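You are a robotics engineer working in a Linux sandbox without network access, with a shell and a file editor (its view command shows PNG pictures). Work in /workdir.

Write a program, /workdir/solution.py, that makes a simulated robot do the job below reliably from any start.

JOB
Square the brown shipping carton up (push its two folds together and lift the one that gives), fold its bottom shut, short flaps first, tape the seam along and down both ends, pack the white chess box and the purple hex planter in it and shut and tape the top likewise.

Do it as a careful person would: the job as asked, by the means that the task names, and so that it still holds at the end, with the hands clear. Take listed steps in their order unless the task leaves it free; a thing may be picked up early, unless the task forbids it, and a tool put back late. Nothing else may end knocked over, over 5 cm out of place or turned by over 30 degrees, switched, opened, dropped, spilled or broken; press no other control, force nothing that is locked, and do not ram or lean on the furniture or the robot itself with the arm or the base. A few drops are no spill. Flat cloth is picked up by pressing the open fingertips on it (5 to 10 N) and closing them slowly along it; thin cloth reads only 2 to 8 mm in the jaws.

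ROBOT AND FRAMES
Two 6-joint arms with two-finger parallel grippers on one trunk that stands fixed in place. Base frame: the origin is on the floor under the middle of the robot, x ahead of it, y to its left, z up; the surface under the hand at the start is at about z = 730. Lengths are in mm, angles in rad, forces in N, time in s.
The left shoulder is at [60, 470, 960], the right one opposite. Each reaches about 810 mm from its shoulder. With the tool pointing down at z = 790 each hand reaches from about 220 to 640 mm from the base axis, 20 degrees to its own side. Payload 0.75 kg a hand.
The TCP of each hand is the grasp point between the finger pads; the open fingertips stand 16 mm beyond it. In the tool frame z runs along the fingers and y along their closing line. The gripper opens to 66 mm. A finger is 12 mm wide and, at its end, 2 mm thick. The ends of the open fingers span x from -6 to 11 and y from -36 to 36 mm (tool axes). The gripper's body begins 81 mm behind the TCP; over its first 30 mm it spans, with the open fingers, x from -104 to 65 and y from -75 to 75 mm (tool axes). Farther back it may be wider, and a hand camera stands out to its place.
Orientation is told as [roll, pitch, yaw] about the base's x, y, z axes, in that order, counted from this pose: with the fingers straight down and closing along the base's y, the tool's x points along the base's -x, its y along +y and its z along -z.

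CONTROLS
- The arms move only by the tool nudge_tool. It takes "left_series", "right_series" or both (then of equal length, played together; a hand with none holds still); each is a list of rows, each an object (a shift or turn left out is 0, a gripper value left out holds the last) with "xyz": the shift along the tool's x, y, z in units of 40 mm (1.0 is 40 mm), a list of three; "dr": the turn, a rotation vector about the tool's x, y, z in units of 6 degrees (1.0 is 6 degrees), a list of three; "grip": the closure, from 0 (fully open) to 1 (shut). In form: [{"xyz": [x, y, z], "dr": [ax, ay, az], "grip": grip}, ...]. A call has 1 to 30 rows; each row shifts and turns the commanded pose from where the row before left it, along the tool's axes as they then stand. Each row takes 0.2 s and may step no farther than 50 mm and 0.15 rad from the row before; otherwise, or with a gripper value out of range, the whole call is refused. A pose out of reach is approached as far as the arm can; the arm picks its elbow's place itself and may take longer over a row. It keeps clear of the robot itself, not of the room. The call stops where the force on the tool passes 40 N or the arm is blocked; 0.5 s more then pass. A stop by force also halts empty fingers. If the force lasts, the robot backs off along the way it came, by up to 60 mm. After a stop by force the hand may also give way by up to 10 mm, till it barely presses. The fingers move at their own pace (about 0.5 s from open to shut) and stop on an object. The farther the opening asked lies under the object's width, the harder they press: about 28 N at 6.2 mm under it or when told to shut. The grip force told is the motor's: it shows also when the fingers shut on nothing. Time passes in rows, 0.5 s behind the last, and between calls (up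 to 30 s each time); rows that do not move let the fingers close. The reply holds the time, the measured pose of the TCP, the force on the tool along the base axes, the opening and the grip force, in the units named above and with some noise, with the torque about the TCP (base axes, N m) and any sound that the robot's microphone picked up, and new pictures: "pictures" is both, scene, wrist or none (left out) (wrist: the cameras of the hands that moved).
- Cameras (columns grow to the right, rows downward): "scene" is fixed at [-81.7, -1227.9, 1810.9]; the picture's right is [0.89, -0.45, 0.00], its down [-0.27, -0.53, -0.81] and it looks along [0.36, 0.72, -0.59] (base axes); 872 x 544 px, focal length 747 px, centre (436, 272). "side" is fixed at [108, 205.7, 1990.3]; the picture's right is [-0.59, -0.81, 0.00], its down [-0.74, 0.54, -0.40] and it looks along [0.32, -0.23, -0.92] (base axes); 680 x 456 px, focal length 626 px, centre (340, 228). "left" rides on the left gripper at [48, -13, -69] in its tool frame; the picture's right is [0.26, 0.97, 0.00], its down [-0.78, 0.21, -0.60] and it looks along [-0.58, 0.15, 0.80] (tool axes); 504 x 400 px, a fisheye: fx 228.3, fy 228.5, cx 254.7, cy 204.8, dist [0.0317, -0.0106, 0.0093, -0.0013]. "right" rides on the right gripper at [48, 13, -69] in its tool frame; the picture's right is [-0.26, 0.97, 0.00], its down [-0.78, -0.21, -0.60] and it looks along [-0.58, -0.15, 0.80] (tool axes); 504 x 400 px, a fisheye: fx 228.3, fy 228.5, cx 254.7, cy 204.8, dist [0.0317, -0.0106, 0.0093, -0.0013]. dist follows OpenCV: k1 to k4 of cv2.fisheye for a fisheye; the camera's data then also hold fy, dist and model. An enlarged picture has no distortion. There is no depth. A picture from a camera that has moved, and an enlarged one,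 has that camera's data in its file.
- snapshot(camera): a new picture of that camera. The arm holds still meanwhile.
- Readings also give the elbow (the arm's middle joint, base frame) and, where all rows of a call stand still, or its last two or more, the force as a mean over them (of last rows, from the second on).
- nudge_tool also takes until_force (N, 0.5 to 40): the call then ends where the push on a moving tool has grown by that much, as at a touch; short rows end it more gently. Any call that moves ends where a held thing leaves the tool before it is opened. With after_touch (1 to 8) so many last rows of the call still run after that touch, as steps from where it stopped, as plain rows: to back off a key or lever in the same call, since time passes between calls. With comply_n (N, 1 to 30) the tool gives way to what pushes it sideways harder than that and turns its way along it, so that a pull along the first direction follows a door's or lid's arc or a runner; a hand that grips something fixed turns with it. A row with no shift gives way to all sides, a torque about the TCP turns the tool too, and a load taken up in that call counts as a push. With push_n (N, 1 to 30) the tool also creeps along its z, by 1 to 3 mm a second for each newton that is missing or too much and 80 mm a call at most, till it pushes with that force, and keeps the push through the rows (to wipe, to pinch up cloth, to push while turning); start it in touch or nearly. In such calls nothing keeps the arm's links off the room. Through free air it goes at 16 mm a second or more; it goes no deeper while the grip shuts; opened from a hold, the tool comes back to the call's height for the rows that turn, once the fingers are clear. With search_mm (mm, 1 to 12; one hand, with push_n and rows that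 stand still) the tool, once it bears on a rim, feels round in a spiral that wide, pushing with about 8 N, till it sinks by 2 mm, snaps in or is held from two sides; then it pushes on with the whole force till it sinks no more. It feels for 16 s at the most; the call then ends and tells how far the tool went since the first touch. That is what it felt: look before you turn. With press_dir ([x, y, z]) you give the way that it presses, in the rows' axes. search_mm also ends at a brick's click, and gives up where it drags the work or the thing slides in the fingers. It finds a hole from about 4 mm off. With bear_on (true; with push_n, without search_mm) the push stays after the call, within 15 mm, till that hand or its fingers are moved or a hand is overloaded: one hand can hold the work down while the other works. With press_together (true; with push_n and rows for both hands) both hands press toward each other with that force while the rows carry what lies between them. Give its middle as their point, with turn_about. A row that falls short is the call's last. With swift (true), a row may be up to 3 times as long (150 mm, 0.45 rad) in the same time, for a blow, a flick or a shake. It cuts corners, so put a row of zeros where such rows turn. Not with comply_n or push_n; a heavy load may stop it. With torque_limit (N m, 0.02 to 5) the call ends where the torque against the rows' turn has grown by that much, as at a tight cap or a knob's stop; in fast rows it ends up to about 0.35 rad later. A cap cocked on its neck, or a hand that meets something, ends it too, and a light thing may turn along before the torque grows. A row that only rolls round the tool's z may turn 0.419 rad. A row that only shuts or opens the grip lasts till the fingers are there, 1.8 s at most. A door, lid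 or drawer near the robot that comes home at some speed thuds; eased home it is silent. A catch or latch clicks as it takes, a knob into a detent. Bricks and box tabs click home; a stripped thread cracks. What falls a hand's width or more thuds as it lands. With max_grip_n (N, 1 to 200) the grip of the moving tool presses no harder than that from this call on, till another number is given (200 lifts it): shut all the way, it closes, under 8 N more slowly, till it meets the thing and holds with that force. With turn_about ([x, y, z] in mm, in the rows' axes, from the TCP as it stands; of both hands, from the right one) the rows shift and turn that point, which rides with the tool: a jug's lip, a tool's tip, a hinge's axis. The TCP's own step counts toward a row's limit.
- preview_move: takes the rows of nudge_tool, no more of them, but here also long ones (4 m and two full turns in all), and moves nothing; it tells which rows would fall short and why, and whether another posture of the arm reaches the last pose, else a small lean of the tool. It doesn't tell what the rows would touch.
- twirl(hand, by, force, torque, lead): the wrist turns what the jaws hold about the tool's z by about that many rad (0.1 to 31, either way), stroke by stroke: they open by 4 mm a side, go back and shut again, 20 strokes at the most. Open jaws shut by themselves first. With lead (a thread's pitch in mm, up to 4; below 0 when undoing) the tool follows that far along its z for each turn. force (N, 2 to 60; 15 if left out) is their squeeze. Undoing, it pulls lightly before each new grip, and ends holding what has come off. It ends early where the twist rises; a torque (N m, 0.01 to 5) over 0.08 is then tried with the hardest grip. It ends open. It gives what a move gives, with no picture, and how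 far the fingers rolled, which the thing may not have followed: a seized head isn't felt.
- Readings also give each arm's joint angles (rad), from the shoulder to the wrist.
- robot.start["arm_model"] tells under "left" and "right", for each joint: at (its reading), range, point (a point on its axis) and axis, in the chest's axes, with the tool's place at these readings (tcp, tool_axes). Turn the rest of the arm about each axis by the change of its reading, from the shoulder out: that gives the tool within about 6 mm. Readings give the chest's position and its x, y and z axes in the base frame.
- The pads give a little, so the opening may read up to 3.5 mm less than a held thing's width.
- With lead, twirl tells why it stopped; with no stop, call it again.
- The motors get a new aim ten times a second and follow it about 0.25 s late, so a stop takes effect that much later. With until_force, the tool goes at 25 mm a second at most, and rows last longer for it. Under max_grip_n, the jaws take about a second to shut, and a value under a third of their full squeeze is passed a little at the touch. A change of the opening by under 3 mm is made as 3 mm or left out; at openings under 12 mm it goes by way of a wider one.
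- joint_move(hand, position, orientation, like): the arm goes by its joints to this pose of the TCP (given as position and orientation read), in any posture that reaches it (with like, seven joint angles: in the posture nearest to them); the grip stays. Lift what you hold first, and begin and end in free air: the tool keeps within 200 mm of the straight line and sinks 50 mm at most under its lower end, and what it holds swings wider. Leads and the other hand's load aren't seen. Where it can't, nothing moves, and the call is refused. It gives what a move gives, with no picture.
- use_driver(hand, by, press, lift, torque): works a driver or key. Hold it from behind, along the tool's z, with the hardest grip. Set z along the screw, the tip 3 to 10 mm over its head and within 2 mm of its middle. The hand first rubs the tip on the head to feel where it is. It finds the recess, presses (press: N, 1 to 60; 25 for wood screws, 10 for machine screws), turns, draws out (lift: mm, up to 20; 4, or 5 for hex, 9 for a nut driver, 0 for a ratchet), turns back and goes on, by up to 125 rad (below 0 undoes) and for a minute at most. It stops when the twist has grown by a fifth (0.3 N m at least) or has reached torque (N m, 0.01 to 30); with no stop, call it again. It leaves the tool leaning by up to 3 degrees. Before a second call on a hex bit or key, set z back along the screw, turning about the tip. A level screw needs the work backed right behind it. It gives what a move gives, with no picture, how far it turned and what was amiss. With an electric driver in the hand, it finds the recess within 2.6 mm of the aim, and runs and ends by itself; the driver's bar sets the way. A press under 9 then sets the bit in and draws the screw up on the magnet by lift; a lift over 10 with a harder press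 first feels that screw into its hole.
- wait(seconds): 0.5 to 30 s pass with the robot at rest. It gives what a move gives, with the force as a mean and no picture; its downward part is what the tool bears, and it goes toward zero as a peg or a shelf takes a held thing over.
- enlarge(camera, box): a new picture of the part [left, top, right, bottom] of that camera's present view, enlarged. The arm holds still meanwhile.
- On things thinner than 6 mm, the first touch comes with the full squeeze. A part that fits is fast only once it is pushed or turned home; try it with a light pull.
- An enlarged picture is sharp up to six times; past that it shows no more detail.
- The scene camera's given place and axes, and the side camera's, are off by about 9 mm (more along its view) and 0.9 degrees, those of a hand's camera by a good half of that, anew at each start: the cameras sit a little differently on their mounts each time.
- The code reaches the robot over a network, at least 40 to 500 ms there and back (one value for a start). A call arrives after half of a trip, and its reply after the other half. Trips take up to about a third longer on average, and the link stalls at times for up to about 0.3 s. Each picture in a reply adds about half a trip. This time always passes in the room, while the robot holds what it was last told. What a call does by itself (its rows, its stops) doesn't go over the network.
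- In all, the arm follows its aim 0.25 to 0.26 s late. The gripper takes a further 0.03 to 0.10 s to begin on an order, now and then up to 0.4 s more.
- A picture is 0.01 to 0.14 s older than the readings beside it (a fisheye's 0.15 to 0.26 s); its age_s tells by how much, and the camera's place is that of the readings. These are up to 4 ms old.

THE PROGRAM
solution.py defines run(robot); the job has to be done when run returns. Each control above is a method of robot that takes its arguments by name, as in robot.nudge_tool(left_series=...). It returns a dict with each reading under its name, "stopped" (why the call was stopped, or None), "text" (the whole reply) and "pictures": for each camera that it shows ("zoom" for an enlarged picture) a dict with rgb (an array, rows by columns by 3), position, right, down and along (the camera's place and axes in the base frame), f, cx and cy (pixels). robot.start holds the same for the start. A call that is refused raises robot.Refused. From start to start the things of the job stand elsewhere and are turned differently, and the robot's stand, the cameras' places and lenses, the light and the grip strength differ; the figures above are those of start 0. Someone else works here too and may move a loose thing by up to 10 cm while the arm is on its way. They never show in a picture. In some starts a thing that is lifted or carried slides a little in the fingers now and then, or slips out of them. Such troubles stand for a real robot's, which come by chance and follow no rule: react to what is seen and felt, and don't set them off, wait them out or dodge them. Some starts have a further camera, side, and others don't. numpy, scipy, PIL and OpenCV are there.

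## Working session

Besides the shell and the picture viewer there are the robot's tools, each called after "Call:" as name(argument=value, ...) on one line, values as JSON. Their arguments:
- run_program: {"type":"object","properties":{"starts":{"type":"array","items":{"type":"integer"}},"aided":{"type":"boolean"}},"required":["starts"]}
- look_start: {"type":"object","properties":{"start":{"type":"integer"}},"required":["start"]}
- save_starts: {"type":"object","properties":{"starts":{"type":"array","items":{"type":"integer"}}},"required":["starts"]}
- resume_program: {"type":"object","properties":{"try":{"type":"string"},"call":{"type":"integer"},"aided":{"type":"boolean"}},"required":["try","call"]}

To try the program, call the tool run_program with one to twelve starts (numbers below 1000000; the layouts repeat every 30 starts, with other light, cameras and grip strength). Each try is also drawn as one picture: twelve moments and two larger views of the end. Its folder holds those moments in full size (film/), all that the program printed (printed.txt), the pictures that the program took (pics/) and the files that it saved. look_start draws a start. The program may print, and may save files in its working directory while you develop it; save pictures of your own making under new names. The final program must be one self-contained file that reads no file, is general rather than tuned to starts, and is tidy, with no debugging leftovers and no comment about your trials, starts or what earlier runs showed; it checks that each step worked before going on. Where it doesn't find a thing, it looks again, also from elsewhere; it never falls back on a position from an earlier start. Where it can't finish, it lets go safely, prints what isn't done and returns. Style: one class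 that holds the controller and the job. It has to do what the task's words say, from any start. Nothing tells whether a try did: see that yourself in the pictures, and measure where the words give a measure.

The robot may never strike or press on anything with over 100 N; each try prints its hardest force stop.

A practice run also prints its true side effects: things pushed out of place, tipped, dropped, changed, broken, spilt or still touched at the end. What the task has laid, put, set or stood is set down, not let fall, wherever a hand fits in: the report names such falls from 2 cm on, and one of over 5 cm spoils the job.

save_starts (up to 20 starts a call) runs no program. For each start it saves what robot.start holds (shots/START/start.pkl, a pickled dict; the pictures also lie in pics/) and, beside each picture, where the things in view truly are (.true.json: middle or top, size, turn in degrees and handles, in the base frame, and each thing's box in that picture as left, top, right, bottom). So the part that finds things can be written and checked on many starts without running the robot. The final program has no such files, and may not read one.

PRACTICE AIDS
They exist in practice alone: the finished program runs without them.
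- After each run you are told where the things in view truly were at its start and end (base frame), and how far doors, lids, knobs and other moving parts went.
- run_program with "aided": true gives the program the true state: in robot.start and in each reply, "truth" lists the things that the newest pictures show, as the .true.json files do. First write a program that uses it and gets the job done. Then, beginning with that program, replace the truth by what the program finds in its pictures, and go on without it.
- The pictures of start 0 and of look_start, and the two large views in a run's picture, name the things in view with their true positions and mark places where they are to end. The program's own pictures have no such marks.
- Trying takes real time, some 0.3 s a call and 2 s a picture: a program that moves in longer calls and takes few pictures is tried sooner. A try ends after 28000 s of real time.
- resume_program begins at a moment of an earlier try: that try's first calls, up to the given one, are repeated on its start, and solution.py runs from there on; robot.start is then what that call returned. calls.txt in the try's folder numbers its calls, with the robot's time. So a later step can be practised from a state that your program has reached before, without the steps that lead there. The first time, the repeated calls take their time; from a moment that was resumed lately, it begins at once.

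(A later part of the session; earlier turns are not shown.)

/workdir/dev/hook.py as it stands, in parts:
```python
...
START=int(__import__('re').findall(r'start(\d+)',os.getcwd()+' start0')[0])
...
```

```bash
cd /workdir; cat > tools/s <<'E'
#!/bin/bash
# one start's log, without routine lines: s RUN START [from-regex] [n]
cd /workdir; tools/lg ${1}_start$2/ 2>&1 | awk -v m="${3:-.}" '$0~m{on=1} on' | sed 's/ u([-0-9,]*) v([-0-9,]*)//; s/ B\[[-0?]* [-0?]* [-0?]* [-0?]*\]//; s/ T\[[-0-2?]* [-0-2?]* [-0-2?]* [-0-2?]*\]//; s/([-0-2]*,[-0-2]*,[-0-2]*,[-0-2]*)//g; s/ ax-*[0-9]*//' | cut -c1-170 | head -${4:-1000}
E
chmod +x tools/s; for s in 3 7; do tools/s 086 $s | head -12; done; tools/s 086 11 "==== step5"; tools/s 086 19 "==== step5"
```

```text
# 086_start3
  locate chess False
  locate chess False
recent call last):
  File "solution.py", line 1724, in run
    step()
    ~~~~^^
  File "solution.py", line 1801, in take_stock
    CartonPacker.take_stock(s); s.off=(s.carton.p-L.true_box(s.truth)[0])*LEVEL; log('offset',s.off)
    ~~~~~~~~~~~~~~~~~~~~~~~^^^
  File "solution.py", line 888, in take_stock
    self.find(name, "left")
# 086_start7
  locate chess False
  locate chess False
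recent call last):
  File "solution.py", line 1724, in run
    step()
    ~~~~^^
  File "solution.py", line 1801, in take_stock
    CartonPacker.take_stock(s); s.off=(s.carton.p-L.true_box(s.truth)[0])*LEVEL; log('offset',s.off)
    ~~~~~~~~~~~~~~~~~~~~~~~^^^
  File "solution.py", line 888, in take_stock
    self.find(name, "left")
[395 614.3] ==== step5 (real 627)
  locate chess True at(514,200) err(-4,1) 1
  locate chess True at(512,201) err(-6,2) 0
[409 630.7] lifted chess(243,-19,64) yaw41 tilt0 tcp(211,0,90) lag(-1,-3,3) w51 c(3,5) w87 B[92 95 90 90]
  carton 0.52/46 at(374,4,781) az-129 w89 (90,90,90,90) err(-5,3,-1) 1.4 true w87 B[92 95 90 90]
held 0.6956521739130435 16 [-1.22 -0.7   1.92 -0.09  0.35 -1.71]
[417 641.2] above chess(3,-4,226) yaw-87 tilt17 tcp(3,22,262) lag(-2,-2,0) w51 c(1,6) w87 B[92 95 90 90]
[422 646.8] in chess(1,3,112) yaw-88 tilt17 tcp(0,30,148) lag(-1,-2,0) w51 c(2,4) w87 B[92 95 90 90]
[425 649.8] low chess(0,5,52) yaw-88 tilt17 tcp(-1,31,88) lag(0,-3,-1) w51 c(2,4) w87 B[92 95 90 90]
[427 651.2] down chess(1,5,40) yaw-87 tilt17 tcp(0,31,76) lag(-1,-3,-1) w51 c(2,4) w87 B[92 95 90 90]
[429 652.1] open chess(1,8,23) yaw-88 tilt0 tcp(0,30,74) lag(-1,-2,1) w66 c(2,4) w87 B[92 93 90 90]
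[431 654.4] left chess(1,8,23) yaw-88 tilt0 tcp(-2,31,206) lag(1,-3,-1) w66 c(2,4) w87 B[92 93 90 90]
  carton 0.74/71 at(372,2,782) az-129 w89 (90,90,90,90) err(-6,-1,-1) 0.9 true w87 B[92 93 90 90]
packed 0.603448275862069 35 [-7.72  3.67  2.05 -0.19]
[434 660.5] ==== chess box (real 662)
  locate plant True at(296,193) err(-6,-1) -3
  locate plant True at(296,193) err(-6,-1) 0
  locate plant True at(297,193) err(-6,-2) -0
  locate plant True at(296,194) err(-7,-1) 0
  locate plant True at(298,190) err(-5,-2) -3
  locate plant True at(297,191) err(-6,-1) 1
  locate plant True at(298,189) err(-6,-1) -5
  locate plant True at(298,189) err(-6,-1) -0
  locate plant True at(300,187) err(-6,-1) -3
  locate plant True at(300,187) err(-6,-1) 2
  locate plant True at(300,187) err(-6,-2) -3
  locate plant True at(300,188) err(-6,-1) 0
  locate plant True at(301,187) err(-6,0) -0
    ~~~~^^
  File "solution.py", line 1656, in pack_things
    self.pack(name, floor)
    ~~~~~~~~~^^^^^^^^^^^^^
  File "solution.py", line 1617, in pack
    grip, lifted = self.take(name, "left", grips, lambda place: [(0, [Way(place.p + Z * 50, place.R)])])
                   ~~~~~~~~~^^^^^^^^^^^^^^^^^^^^^^^^^^^^^^^^^^^^^^^^^^^^^^^^^^^^^^^^^^^^^^^^^^^^^^^^^^^^
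  File "solution.py", line 932, in take
    raise Unfinished(f"the {name} can't be grasped")
RuntimeError: the planter can't be grasped
   carton 0.74/71 at(372,2,782) az-129 w89 (90,90,90,90) err(-6,-1,-1) 0.9 true w87 B[92 93 90 90]
[512 786.1] end (real 730)
[548 761.1] ==== step5 (real 777)
  locate chess True at(511,196) err(1,1) -0
  locate chess False
  locate chess True at(511,197) err(1,1) 0
  locate chess False
  locate chess True at(511,197) err(1,2) 0
  locate chess False
  locate chess True at(511,196) err(1,1) -0
  locate chess False
  locate chess True at(511,197) err(1,1) 0
  locate chess False
  locate chess True at(511,197) err(1,1) 0
  locate chess False
  locate chess True at(511,197) err(1,2) -0
  ~~~~^^
  File "solution.py", line 1656, in pack_things
    self.pack(name, floor)
    ~~~~~~~~~^^^^^^^^^^^^^
  File "solution.py", line 1617, in pack
    grip, lifted = self.take(name, "left", grips, lambda place: [(0, [Way(place.p + Z * 50, place.R)])])
                   ~~~~~~~~~^^^^^^^^^^^^^^^^^^^^^^^^^^^^^^^^^^^^^^^^^^^^^^^^^^^^^^^^^^^^^^^^^^^^^^^^^^^^
  File "solution.py", line 932, in take
    raise Unfinished(f"the {name} can't be grasped")
RuntimeError: the chess box can't be grasped
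   carton 0.86/345 at(380,0,781) az-129 w88 (90,90,90,90) err(1,1,-2) 0.0 true w87 B[91 92 90 90]
[594 813.6] end (real 814)
```

```bash
cd /workdir; tools/s 086 0 "==== step1" 75
```

```text
[86 141.3] ==== step1 (real 163)
[96 155.1] pushed -4.0 z9.2 w2 c(421,-142,736) |l p(433,41,745) lag(-2,-2,-1) w0 |r p(417,-295,767) lag(-4,4,-5) w66
[98 159.0] lifted 12.3 w33 c(422,-129,772) |l p(433,42,744) lag(-2,-3,-1) w0 |r p(419,-273,839) lag(-5,-3,-8) w66
[102 165.8] pressed w87 c(425,-77,804) |l p(434,42,744) lag(-3,-3,-1) w0 |r p(424,-159,892) lag(-4,7,-2) w66
[104 168.7] left off w86 c(425,-77,803) |l p(438,209,871) lag(1,0,2) w0 |r p(424,-159,892) lag(-4,7,-2) w66
[106 172.6] over w135 c(426,-25,783) |l p(438,210,871) lag(1,0,2) w0 |r p(429,-53,852) lag(-4,3,-2) w66
[109 181.0] released w89 c(423,-68,804) |l p(438,210,872) lag(2,0,1) w0 |r p(424,-137,943) lag(-3,0,-2) w66
  carton 0.72/232 at(420,-72,803) az-93 w90  err(-1,1,0) -0.2 true w89
[115 189.0] ==== step2 (real 225)
[120 195.8] pinched w89 B[0 -0 0 -3] T[0 -0 4 0] c(421,-68,808) |l p(437,210,873) lag(3,-1,1) w0 |r p(374,-68,887) lag(-1,-1,-1) w4
[122 202.4] raised w88 B[0 -0 0 -1] c(350,-120,867) |l p(437,211,873) lag(2,-2,1) w0 |r p(398,-72,921) lag(1,0,6) w3
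  carton 0.80/351 at(350,-121,852) az-41 w88  err(0,2,1) 0.0 true w88
[131 213.9] ==== step3 (real 253)
[135 224.9] folded 0 w87 B[172 -0 -1 -0] T[0 -0 -1 3] c(362,-122,859) |l p(437,211,874) lag(2,-1,-1) w0 |r p(282,-53,897) lag(-5,1,-4) w6
  carton 0.79/412 at(351,-121,853) az-40 w87 (88,0,0,0) err(-1,0,1) 0.4 true w87 B[96 -0 -1 -0]
   flap 0 [(5, 55), (24, 77), (44, 114), (70, 149), (93, 165)]
  carton 0.76/396 at(351,-121,853) az-40 w87 (93,0,0,0) err(-1,0,1) 0.4 true w87 B[96 -0 -1 -0] (5 fits)
[150 248.9] folded 1 w87 B[92 172 -1 -0] c(349,-109,851) |l p(437,211,875) lag(2,-1,-2) w0 |r p(429,-181,900) lag(2,-1,-7) w5
  carton 0.81/353 at(348,-116,853) az-41 w88 (93,88,0,0) err(0,0,2) 0.1 true w87 B[92 94 -1 -0]
   flap 1 [(4, 65), (25, 81), (40, 118), (67, 91), (89, 142)]
  carton 0.81/355 at(348,-116,853) az-41 w88 (93,89,0,0) err(0,0,2) 0.1 true w87 B[92 94 -1 -0] (5 fits)
[165 273.7] folded 2 w87 B[92 90 73 -0] T[-0 0 -4 5] c(363,-90,851) |l p(438,211,876) lag(2,-1,-2) w0 |r p(315,-142,940) lag(-10,5,-8) w65
  carton 0.85/292 at(362,-86,852) az-39 w88 (93,89,43,0) err(-1,-2,0) 0.1 true w87 B[92 90 35 -0]
   flap 2 [(8, 30), (35, 177), (36, 175), (66, 137), (80, 152)]
  carton 0.84/297 at(363,-86,852) az-39 w88 (93,89,80,0) err(-1,-2,1) 0.1 true w87 B[92 90 35 -0] (5 fits)
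[179 297.3] folded 3 w87 B[92 90 35 88] T[-0 0 4 -2] c(354,-95,851) |l p(438,211,876) lag(2,-1,-2) w0 |r p(391,-49,932) lag(1,2,-2) w65
  carton 0.86/391 at(353,-102,853) az-39 w88 (93,89,35,43) err(1,0,1) 0.1 true w87 B[92 90 35 43]
   flap 3 [(-4, 69), (26, 75), (43, 236), (64, 129), (89, 200)]
  carton 0.87/340 at(353,-102,853) az-39 w88 (93,89,35,89) err(1,1,2) 0.0 true w87 B[92 90 35 43] (5 fits)
[186 308.0] ==== folded (real 324)
  carton 0.80/333 at(351,-104,852) az-39 w87 (93,89,35,43) err(-1,-1,0) 0.0 true w87 B[92 90 35 43]
    STOP t=327.7 stopped in row 8 (left hand): the force on the tool passed its limit at 40 N (the readings are from after the
  carton 0.81/223 at(353,-103,852) az-39 w89 (93,89,88,88) err(1,0,1) -0.1 true w87 B[92 90 71 81]
   flap 2 [(5, 5), (34, 88), (45, 104), (70, 158), (77, 158)]
  carton 0.86/266 at(353,-103,852) az-39 w89 (93,89,77,88) err(1,0,1) -0.1 true w87 B[92 90 71 81] (5 fits)
   flap 3 [(6, 0), (32, -10), (44, 46), (77, 160), (80, 190)]
  carton 0.92/291 at(353,-103,852) az-39 w89 (93,89,70,80) err(1,0,1) -0.0 true w87 B[92 90 71 81] (5 fits)
  carton 0.79/271 at(350,-104,854) az-39 w86 (93,89,88,88) err(-2,0,3) -0.5 true w87 B[92 90 42 46]
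   flap 2 [(0, 14), (40, 158), (43, 178), (74, 124), (85, 158)]
  carton 0.82/275 at(350,-104,854) az-39 w86 (93,89,85,88) err(-2,0,2) -0.5 true w87 B[92 90 42 46] (5 fits)
   flap 3 [(4, 67), (32, 140), (45, 244), (67, 218), (71, 247)]
  carton 0.90/352 at(350,-104,853) az-39 w86 (93,89,43,71) err(-2,0,2) -0.4 true w87 B[92 90 42 46] (5 fits)
[215 361.3] ==== folded (real 362)
  carton 0.83/359 at(352,-105,853) az-39 w88 (93,89,43,71) err(0,-1,1) -0.1 true w87 B[92 90 42 46]
  carton 0.83/246 at(351,-106,853) az-40 w89 (93,89,88,88) err(0,1,1) -0.1 true w88 B[92 90 71 82]
   flap 2 [(5, 6), (37, 108), (48, 123), (73, 191), (78, 184)]
  carton 0.88/284 at(351,-106,853) az-40 w89 (93,89,78,88) err(0,1,1) -0.2 true w88 B[92 90 71 82] (5 fits)
   flap 3 [(2, 36), (25, 23), (42, 73), (68, 130), (82, 219)]
  carton 0.95/303 at(351,-106,853) az-40 w89 (93,89,73,82) err(0,0,1) -0.1 true w88 B[92 90 71 82] (5 fits)
  locate tape  True at(671,-490) err(0,2) 0
  locate tape  True at(671,-491) err(0,0) 0
  gun 0.69/73 p(-74,-28,36) tilt42 err(0,2,-4) rot(-1,-1,0) lag(0,2,4)
[249 423.1] ==== gun (real 410)
  gun 0.87/91 p(-74,-29,36) tilt41 err(0,1,-1) rot(0,-1,1) lag(3,-3,2)
  gun 0.79/82 p(-76,-27,37) tilt41 err(2,4,-1) rot(0,0,-1) lag(7,-8,2)
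  carton 0.62/62 at(354,-109,852) az-40 w89 (93,89,73,82) err(3,-2,1) -0.6 true w88 B[92 90 67 80]
touch rol(-123,-2,-53) err(-1,2,-6) lag(6,0,13) tr(-15,-1,-5) F-0.6 g-58 c(0,-1) B[92 90 67 80] t41 R0
-156 rol(-123,0,-52) err(-1,0,-6) lag(6,0,11) tr(-16,-1,2) F2.0 g-58 c(0,-1) B[92 90 67 80] t41 R0
-156 rol(-123,-1,-50) err(-1,2,-4) lag(5,1,6) tr(-17,-1,5) F2.0 g-57 c(0,0) B[92 90 67 80] t42 R1
-147 rol(-122,-1,-33) err(-1,1,-6) lag(5,1,1) tr(-18,0,6) F2.0 g-57 c(0,0) B[92 90 67 80] t42 R2
-138 rol(-123,-3,-22) err(-1,2,-4) lag(5,0,-2) tr(-17,0,5) F1.3 g-57 c(0,0) B[92 90 67 80] t42 R2
-129 rol(-123,-3,-11) err(0,2,-5) lag(5,0,-2) tr(-16,-1,3) F1.1 g-57 c(0,0) B[92 90 67 80] t42 R2
-120 rol(-120,-1,0) err(-1,2,-4) lag(3,-1,-6) tr(-14,-1,0) F0.9 g-57 c(0,0) B[92 90 67 80] t42 R2
-111 rol(-118,0,4) err(0,1,-4) lag(0,-2,-1) tr(-10,-2,-1) F0.2 g-56 c(0,0) B[92 90 66 80] t42 R2
  gun 0.84/79 p(-76,-26,36) tilt42 err(2,5,-2) rot(0,-1,-1) lag(6,-7,0)
  carton 0.62/64 at(353,-107,852) az-40 w89 (93,89,73,82) err(3,-1,0) -0.6 true w88 B[92 90 66 80]
touch rol(-123,4,-47) err(-1,2,-5) lag(6,1,6) tr(-14,-2,0) F-0.7 g-56 c(0,0) B[92 90 66 80] t42 R1
-147 rol(-123,7,-33) err(-1,1,-6) lag(5,-1,2) tr(-14,-2,2) F1.9 g-56 c(0,0) B[92 90 66 80] t42 R1
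-138 rol(-123,5,-25) err(0,2,-5) lag(5,0,1) tr(-14,-3,2) F1.8 g-56 c(0,0) B[92 90 66 80] t42 R1
-129 rol(-122,4,-15) err(-1,2,-6) lag(5,0,1) tr(-14,-3,3) F1.8 g-56 c(1,0) B[92 90 66 80] t42 R2
-120 rol(-123,4,-5) err(-1,2,-5) lag(5,0,0) tr(-13,-3,3) F1.7 g-56 c(1,0) B[92 90 66 80] t42 R2
-111 rol(-117,6,6) err(-1,1,-4) lag(-2,-1,-2) tr(-11,-3,1) F1.0 g-56 c(2,1) B[92 90 66 79] t42 R2
  gun 0.86/82 p(-76,-26,36) tilt42 err(2,5,-2) rot(0,-1,-1) lag(5,-6,2)
  carton 0.60/58 at(352,-106,853) az-40 w89 (93,89,73,82) err(2,-2,1) -0.6 true w89 B[92 90 66 79]
    heard: snap t=492.5
```

```bash
cd /workdir; for s in 11 19 29; do echo "# $s"; tools/s 086 $s | grep -E "^touch|^-?1[1-6][0-9] rol|^8[39] rol|^95 rol|^10[0-9] rol|folded [0-3]|pushed|lifted [-0-9]|STOP|SLIP" | sed 's/ c([-0-9,]*)//; s/|l p([-0-9,]*) lag([-0-9,]*) w[0-9]* |r p([-0-9,]*)//; s/ g-*[0-9]* / /' | cut -c1-120; done
```

```text
# 11
[102 174.9] pushed -4.0 z8.9 w2  lag(-5,-2,-5) w66
[104 178.9] lifted 13.1 w33  lag(-5,-7,-7) w66
[144 251.1] folded 0 w89 B[172 -0 0 -1]  lag(-8,-1,-13) w4
[157 275.0] folded 1 w87 B[95 172 0 -1]  lag(2,-8,-3) w6
[172 301.3] folded 2 w87 B[95 95 81 -1] T[0 -0 -4 6]  lag(-12,5,-4) w65
[184 326.6] folded 3 w87 B[95 95 39 90]  lag(2,0,0) w65
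touch rol(-123,-3,-49) err(0,2,-5) lag(5,0,6) tr(-9,-1,-4) F0.5 B[95 95 84 90] t40 R0
-156 rol(-122,-2,-48) err(0,1,-6) lag(5,0,5) tr(-9,-1,-1) F3.2 B[95 95 84 90] t40 R1
-147 rol(-122,-2,-33) err(0,0,-7) lag(4,1,-1) tr(-9,-1,-2) F3.0 B[95 95 84 90] t40 R2
-138 rol(-123,0,-25) err(1,-1,-5) lag(5,-1,0) tr(-9,-1,-2) F3.2 B[95 95 84 90] t40 R2
-129 rol(-122,0,-15) err(0,0,-5) lag(5,0,-1) tr(-9,-1,-2) F3.2 B[95 95 84 90] t40 R3
touch rol(-93,4,16) err(-4,-1,-1) lag(0,-4,-6) tr(-1,12,8) B[95 ? 86 90] t40 R0
83 rol(92,2,12) err(-3,0,-1) lag(-1,-1,-2) tr(-2,6,8) B[95 100 90 91] t40 R12
89 rol(98,0,12) err(-5,-1,-1) lag(0,1,-1) tr(-2,6,8) B[95 100 90 91] t40 R12
touch rol(124,1,-17) err(-4,-3,4) lag(2,2,1) tr(-2,-4,1) F-0.2 B[95 ? 90 91] t40 R0
121 rol(123,1,-17) err(-6,-2,9) lag(6,1,-4) tr(-2,-3,-2) F-2.7 B[95 ? 90 91] t40 R1
130 rol(124,2,-23) err(-1,-2,2) lag(6,0,-6) tr(-2,-4,-5) F-2.8 B[95 ? 90 91] t40 R2
139 rol(124,1,-32) err(-2,1,1) lag(2,0,-2) tr(-1,-3,-6) F-3.0 B[95 ? 90 91] t41 R2
148 rol(123,-2,-39) err(-1,1,1) lag(2,-1,-3) tr(-3,-4,-8) F-2.1 B[95 ? 90 91] t40 R2
157 rol(122,-1,-51) err(0,-2,0) lag(3,0,1) tr(-1,-4,-8) F-3.2 B[95 ? 90 91] t39 R3
# 19
[119 204.0] pushed -4.0 z10.6 w2  lag(-8,1,-7) w66
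[125 209.9] pushed -5.4 z2.9 w2  lag(-6,1,0) w66
[129 214.3] pushed -1.5 z8.5 w2  lag(-5,3,-2) w66
[131 218.3] lifted 12.0 w33  lag(-5,-5,-5) w66
[168 285.4] folded 0 w87 B[172 0 -1 -1] T[0 0 -0 3]  lag(-4,2,-5) w5
[181 307.8] folded 1 w87 B[94 172 -1 -1]  lag(3,-6,-3) w6
[194 333.0] folded 2 w87 B[94 90 90 -1] T[0 0 -4 8]  lag(-5,7,1) w65
[205 353.7] folded 3 w87 B[94 90 44 90] T[0 0 6 -3]  lag(0,1,0) w65
touch rol(-122,-3,-45) err(-3,0,-4) lag(6,2,1) tr(-1,-4,3) F1.5 B[94 92 85 90] t40 R0
-156 rol(-123,-1,-46) err(-3,0,-3) lag(6,2,-1) tr(-3,-3,3) F4.0 B[94 93 85 90] t40 R1
-147 rol(-122,-3,-42) err(-3,1,-4) lag(4,4,2) tr(-5,0,4) F3.9 B[94 93 85 90] t41 R1
-138 rol(-122,-1,-25) err(-3,-1,-5) lag(6,1,-1) tr(-6,0,3) F3.4 B[94 93 85 90] t41 R2
-129 rol(-123,0,-13) err(-3,1,-4) lag(7,-1,-4) tr(-6,0,1) F3.1 B[94 93 85 90] t41 R3
touch rol(-92,5,12) err(-6,-1,0) lag(-1,-4,-4) tr(6,9,6) B[94 94 90 90] t41 R1
83 rol(90,3,11) err(-6,0,0) lag(0,0,-3) tr(1,0,6) B[94 98 90 91] t41 R10
89 rol(95,4,12) err(-5,-2,0) lag(1,1,-4) tr(2,1,6) B[94 98 90 91] t41 R11
95 rol(103,5,12) err(-6,-2,-1) lag(-1,1,-3) tr(1,2,6) B[94 98 90 91] t41 R11
101 rol(117,1,3) err(-5,-3,1) lag(-9,6,5) tr(-5,5,6) F0.1 B[94 98 90 91] t41 R11
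107 rol(120,-2,-2) err(-5,-1,1) lag(-6,7,9) tr(-9,9,6) F-0.0 B[94 98 90 91] t41 R11
touch rol(-89,17,12) err(-8,0,0) lag(0,-4,-3) tr(-3,6,5) B[94 97 90 91] t41 R1
83 rol(90,12,12) err(-6,1,1) lag(0,0,-5) tr(1,0,5) B[94 97 90 91] t41 R10
89 rol(95,13,12) err(-4,0,1) lag(0,0,-4) tr(1,0,5) B[94 97 90 91] t41 R11
95 rol(102,13,12) err(-6,1,1) lag(-1,-1,-4) tr(0,0,5) B[94 97 90 91] t41 R11
101 rol(119,5,3) err(-6,1,0) lag(-11,7,6) tr(-6,4,5) F-0.1 B[94 97 90 91] t41 R11
107 rol(121,8,-6) err(-5,-4,0) lag(-8,10,13) tr(-11,10,5) F-0.2 B[94 97 90 91] t41 R11
touch rol(-91,-3,13) err(-6,2,0) lag(0,-2,-4) tr(4,8,9) B[94 96 90 90] t41 R0
83 rol(88,-2,12) err(-4,0,1) lag(0,-1,-4) tr(-1,1,9) B[94 96 90 90] t41 R11
89 rol(95,-2,12) err(-7,0,0) lag(1,0,-4) tr(0,1,9) B[94 96 90 90] t41 R12
touch rol(122,5,-16) err(-3,-1,3) lag(-1,2,0) tr(0,-7,4) F-0.2 B[94 96 90 90] t41 R0
121 rol(123,4,-16) err(-4,-1,4) lag(3,2,-6) tr(1,-6,1) F-2.5 B[94 96 90 90] t41 R1
130 rol(123,6,-20) err(-5,-1,3) lag(0,0,-6) tr(2,-6,-3) F-2.8 B[94 95 90 90] t41 R1
139 rol(122,8,-30) err(-4,-1,3) lag(0,-1,-4) tr(3,-6,-5) F-2.7 B[94 95 90 90] t41 R2
148 rol(122,7,-41) err(-3,0,2) lag(0,0,-1) tr(4,-7,-6) F-2.4 B[94 95 90 90] t41 R3
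# 29
[94 155.4] pushed -4.0 z5.3 w2  lag(0,2,-1) w66
[100 161.2] pushed -1.7 z6.6 w2  lag(-8,0,0) w66
[106 166.9] pushed -0.4 z11.3 w2  lag(-6,3,-4) w66
[108 170.8] lifted -0.6 w2  lag(-11,9,-2) w66
[115 179.1] pushed -2.4 z9.6 w2  lag(-6,1,-4) w66
[121 184.9] pushed -4.0 z2.7 w2  lag(-8,5,1) w66
[127 190.8] pushed -0.8 z9.7 w2  lag(-11,10,-2) w66
[129 194.8] lifted 14.2 w35 T[0 -2 0 4]  lag(-9,-2,-7) w66
[170 270.3] folded 0 w87 B[172 -0 -1 -1] T[0 1 -1 3]  lag(-9,3,-6) w5
[185 294.5] folded 1 w87 B[96 172 -1 -1] T[0 1 -1 3]  lag(0,-7,-9) w4
[197 316.9] folded 2 w87 B[96 96 87 -1] T[0 1 -5 5]  lag(-4,6,-1) w66
[209 338.2] folded 3 w87 B[96 96 42 90] T[0 1 4 -3]  lag(0,1,0) w66
touch rol(-123,0,-47) err(0,0,-2) lag(5,-1,2) tr(-5,0,1) F0.9 B[96 98 85 91] t49 R0
-156 rol(-123,2,-47) err(0,-2,-2) lag(4,-1,0) tr(-6,-1,1) F3.5 B[96 98 85 91] t48 R1
-147 rol(-122,3,-33) err(0,-2,-2) lag(4,-1,-5) tr(-7,-2,-2) F3.3 B[96 98 85 91] t49 R2
-138 rol(-123,4,-27) err(0,-3,-2) lag(5,-1,-1) tr(-7,-2,-2) F3.2 B[96 98 85 91] t49 R2
-129 rol(-122,0,-16) err(-2,0,-4) lag(5,-1,0) tr(-7,-3,-3) F3.0 B[96 98 85 91] t49 R3
touch rol(-98,4,14) err(-4,-1,-1) lag(3,-3,-4) tr(0,11,2) B[96 98 89 91] t49 R0
83 rol(99,-1,11) err(-12,4,-2) lag(-2,2,-1) tr(-3,5,2) B[96 108 90 91] t50 R12
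89 rol(117,-10,5) err(-5,1,-1) lag(-11,7,7) tr(-10,9,2) F-0.1 B[96 108 90 91] t49 R12
touch rol(130,8,-18) err(-4,0,4) lag(-5,-1,2) tr(6,0,2) F-0.3 B[96 105 90 91] t49 R0
121 rol(123,10,-15) err(-4,0,4) lag(3,-3,-4) tr(2,-2,0) F-1.9 B[96 105 90 91] t49 R1
130 rol(122,6,-23) err(-5,1,3) lag(5,0,-5) tr(-1,-2,-3) F-2.1 B[96 105 90 91] t49 R2
139 rol(124,8,-34) err(-6,0,5) lag(4,-2,-2) tr(-1,-3,-4) F-2.9 B[96 104 90 91] t48 R2
148 rol(123,7,-40) err(-5,1,4) lag(3,-1,-3) tr(-1,-4,-6) F-3.0 B[96 104 90 91] t48 R2
157 rol(124,7,-50) err(-6,1,6) lag(3,0,-3) tr(-1,-4,-8) F-3.0 B[96 104 90 91] t48 R3
[520 769.7] folded 0 w87 B[93 94 90 90] T[172 0 0 -0]  lag(-3,-2,-4) w5
[534 793.6] folded 1 w87 B[92 93 90 90] T[95 172 0 -0]  lag(-7,-1,-5) w5
[549 820.5] folded 3 w87 B[92 93 90 90] T[95 95 0 90]  lag(-4,0,-2) w65
[561 841.1] folded 2 w87 B[92 92 90 90] T[94 95 90 45]  lag(0,-3,-2) w65
touch rol(-122,7,-52) err(-2,-2,-3) lag(5,-2,8) tr(-7,1,-4) F0.4 T[98 95 91 86] t40 R0
-156 rol(-122,7,-53) err(-1,-2,-2) lag(3,-2,7) tr(-7,-1,0) F2.8 T[98 95 91 86] t40 R1
-147 rol(-123,6,-41) err(0,-3,-1) lag(2,-1,1) tr(-7,-1,0) F2.9 T[98 95 91 86] t40 R2
-138 rol(-123,6,-26) err(0,-3,-1) lag(3,0,-1) tr(-7,-1,0) F3.1 T[98 95 91 86] t40 R2
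-129 rol(-123,3,-20) err(0,0,-2) lag(3,0,1) tr(-7,-1,0) F2.9 T[98 95 91 86] t40 R3
touch rol(-96,8,15) err(-5,-2,0) lag(2,-5,-5) tr(-1,11,3) T[98 95 91 88] t42 R0
83 rol(95,-1,13) err(-10,5,-3) lag(-1,2,-1) tr(-3,3,3) T[104 95 91 90] t42 R12
89 rol(98,0,12) err(-9,5,-2) lag(3,0,-1) tr(-2,3,3) T[104 95 91 90] t42 R12
touch rol(124,-2,-20) err(-2,7,3) lag(-2,0,5) tr(3,-3,-3) F0.1 T[102 95 91 90] t43 R0
121 rol(124,0,-20) err(1,8,3) lag(0,-1,2) tr(2,-3,-2) F-2.4 T[102 95 91 90] t44 R0
121 rol(123,-2,-18) err(1,12,2) lag(0,-1,0) tr(1,-4,-2) F-2.4 T[102 95 91 90] t45 R1
130 rol(122,-5,-24) err(2,8,2) lag(-1,0,-2) tr(2,-4,-3) F-2.8 T[101 95 91 90] t44 R2
139 rol(123,-4,-31) err(1,8,2) lag(-4,1,-1) tr(4,-4,-4) F-3.5 T[101 95 91 90] t44 R2
148 rol(122,-4,-38) err(3,8,1) lag(-4,1,-2) tr(6,-3,-5) F-3.1 T[101 95 91 90] t44 R2
157 rol(121,-5,-48) err(4,8,0) lag(-4,1,0) tr(7,-3,-5) F-3.0 T[101 95 91 90] t44 R3
```

```bash
cd /workdir && ls && wc -l src/*.py && cat tools/build
```

```text
dev
pics
runs
shots
solution.py
src
start0
tests
tools
view
  120 src/00_head.py
  326 src/10_arm.py
  223 src/20_see.py
  124 src/25_shapes.py
   96 src/30_survey.py
  136 src/40_carry.py
  198 src/50_flat.py
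   83 src/60_flaps.py
  214 src/70_tape.py
   53 src/80_flip.py
  118 src/85_pack.py
   41 src/90_job.py
    3 src/99_tail.py
 1735 total
#!/bin/bash
# build [test.py]: the final program, or with the development hook and a test
cd /workdir
if [ -n "$1" ]; then cat $(ls src/*.py | grep -v 99_) dev/hook.py "$1" > solution.py
else cat src/*.py | grep -vE '^\s*(self\.(probe|mark|roller|item)\(|log\(|self\.last = |if index < self\.first)' > solution.py; fi
python3 -c "import ast;ast.parse(open('solution.py').read())" && wc -l solution.py
```

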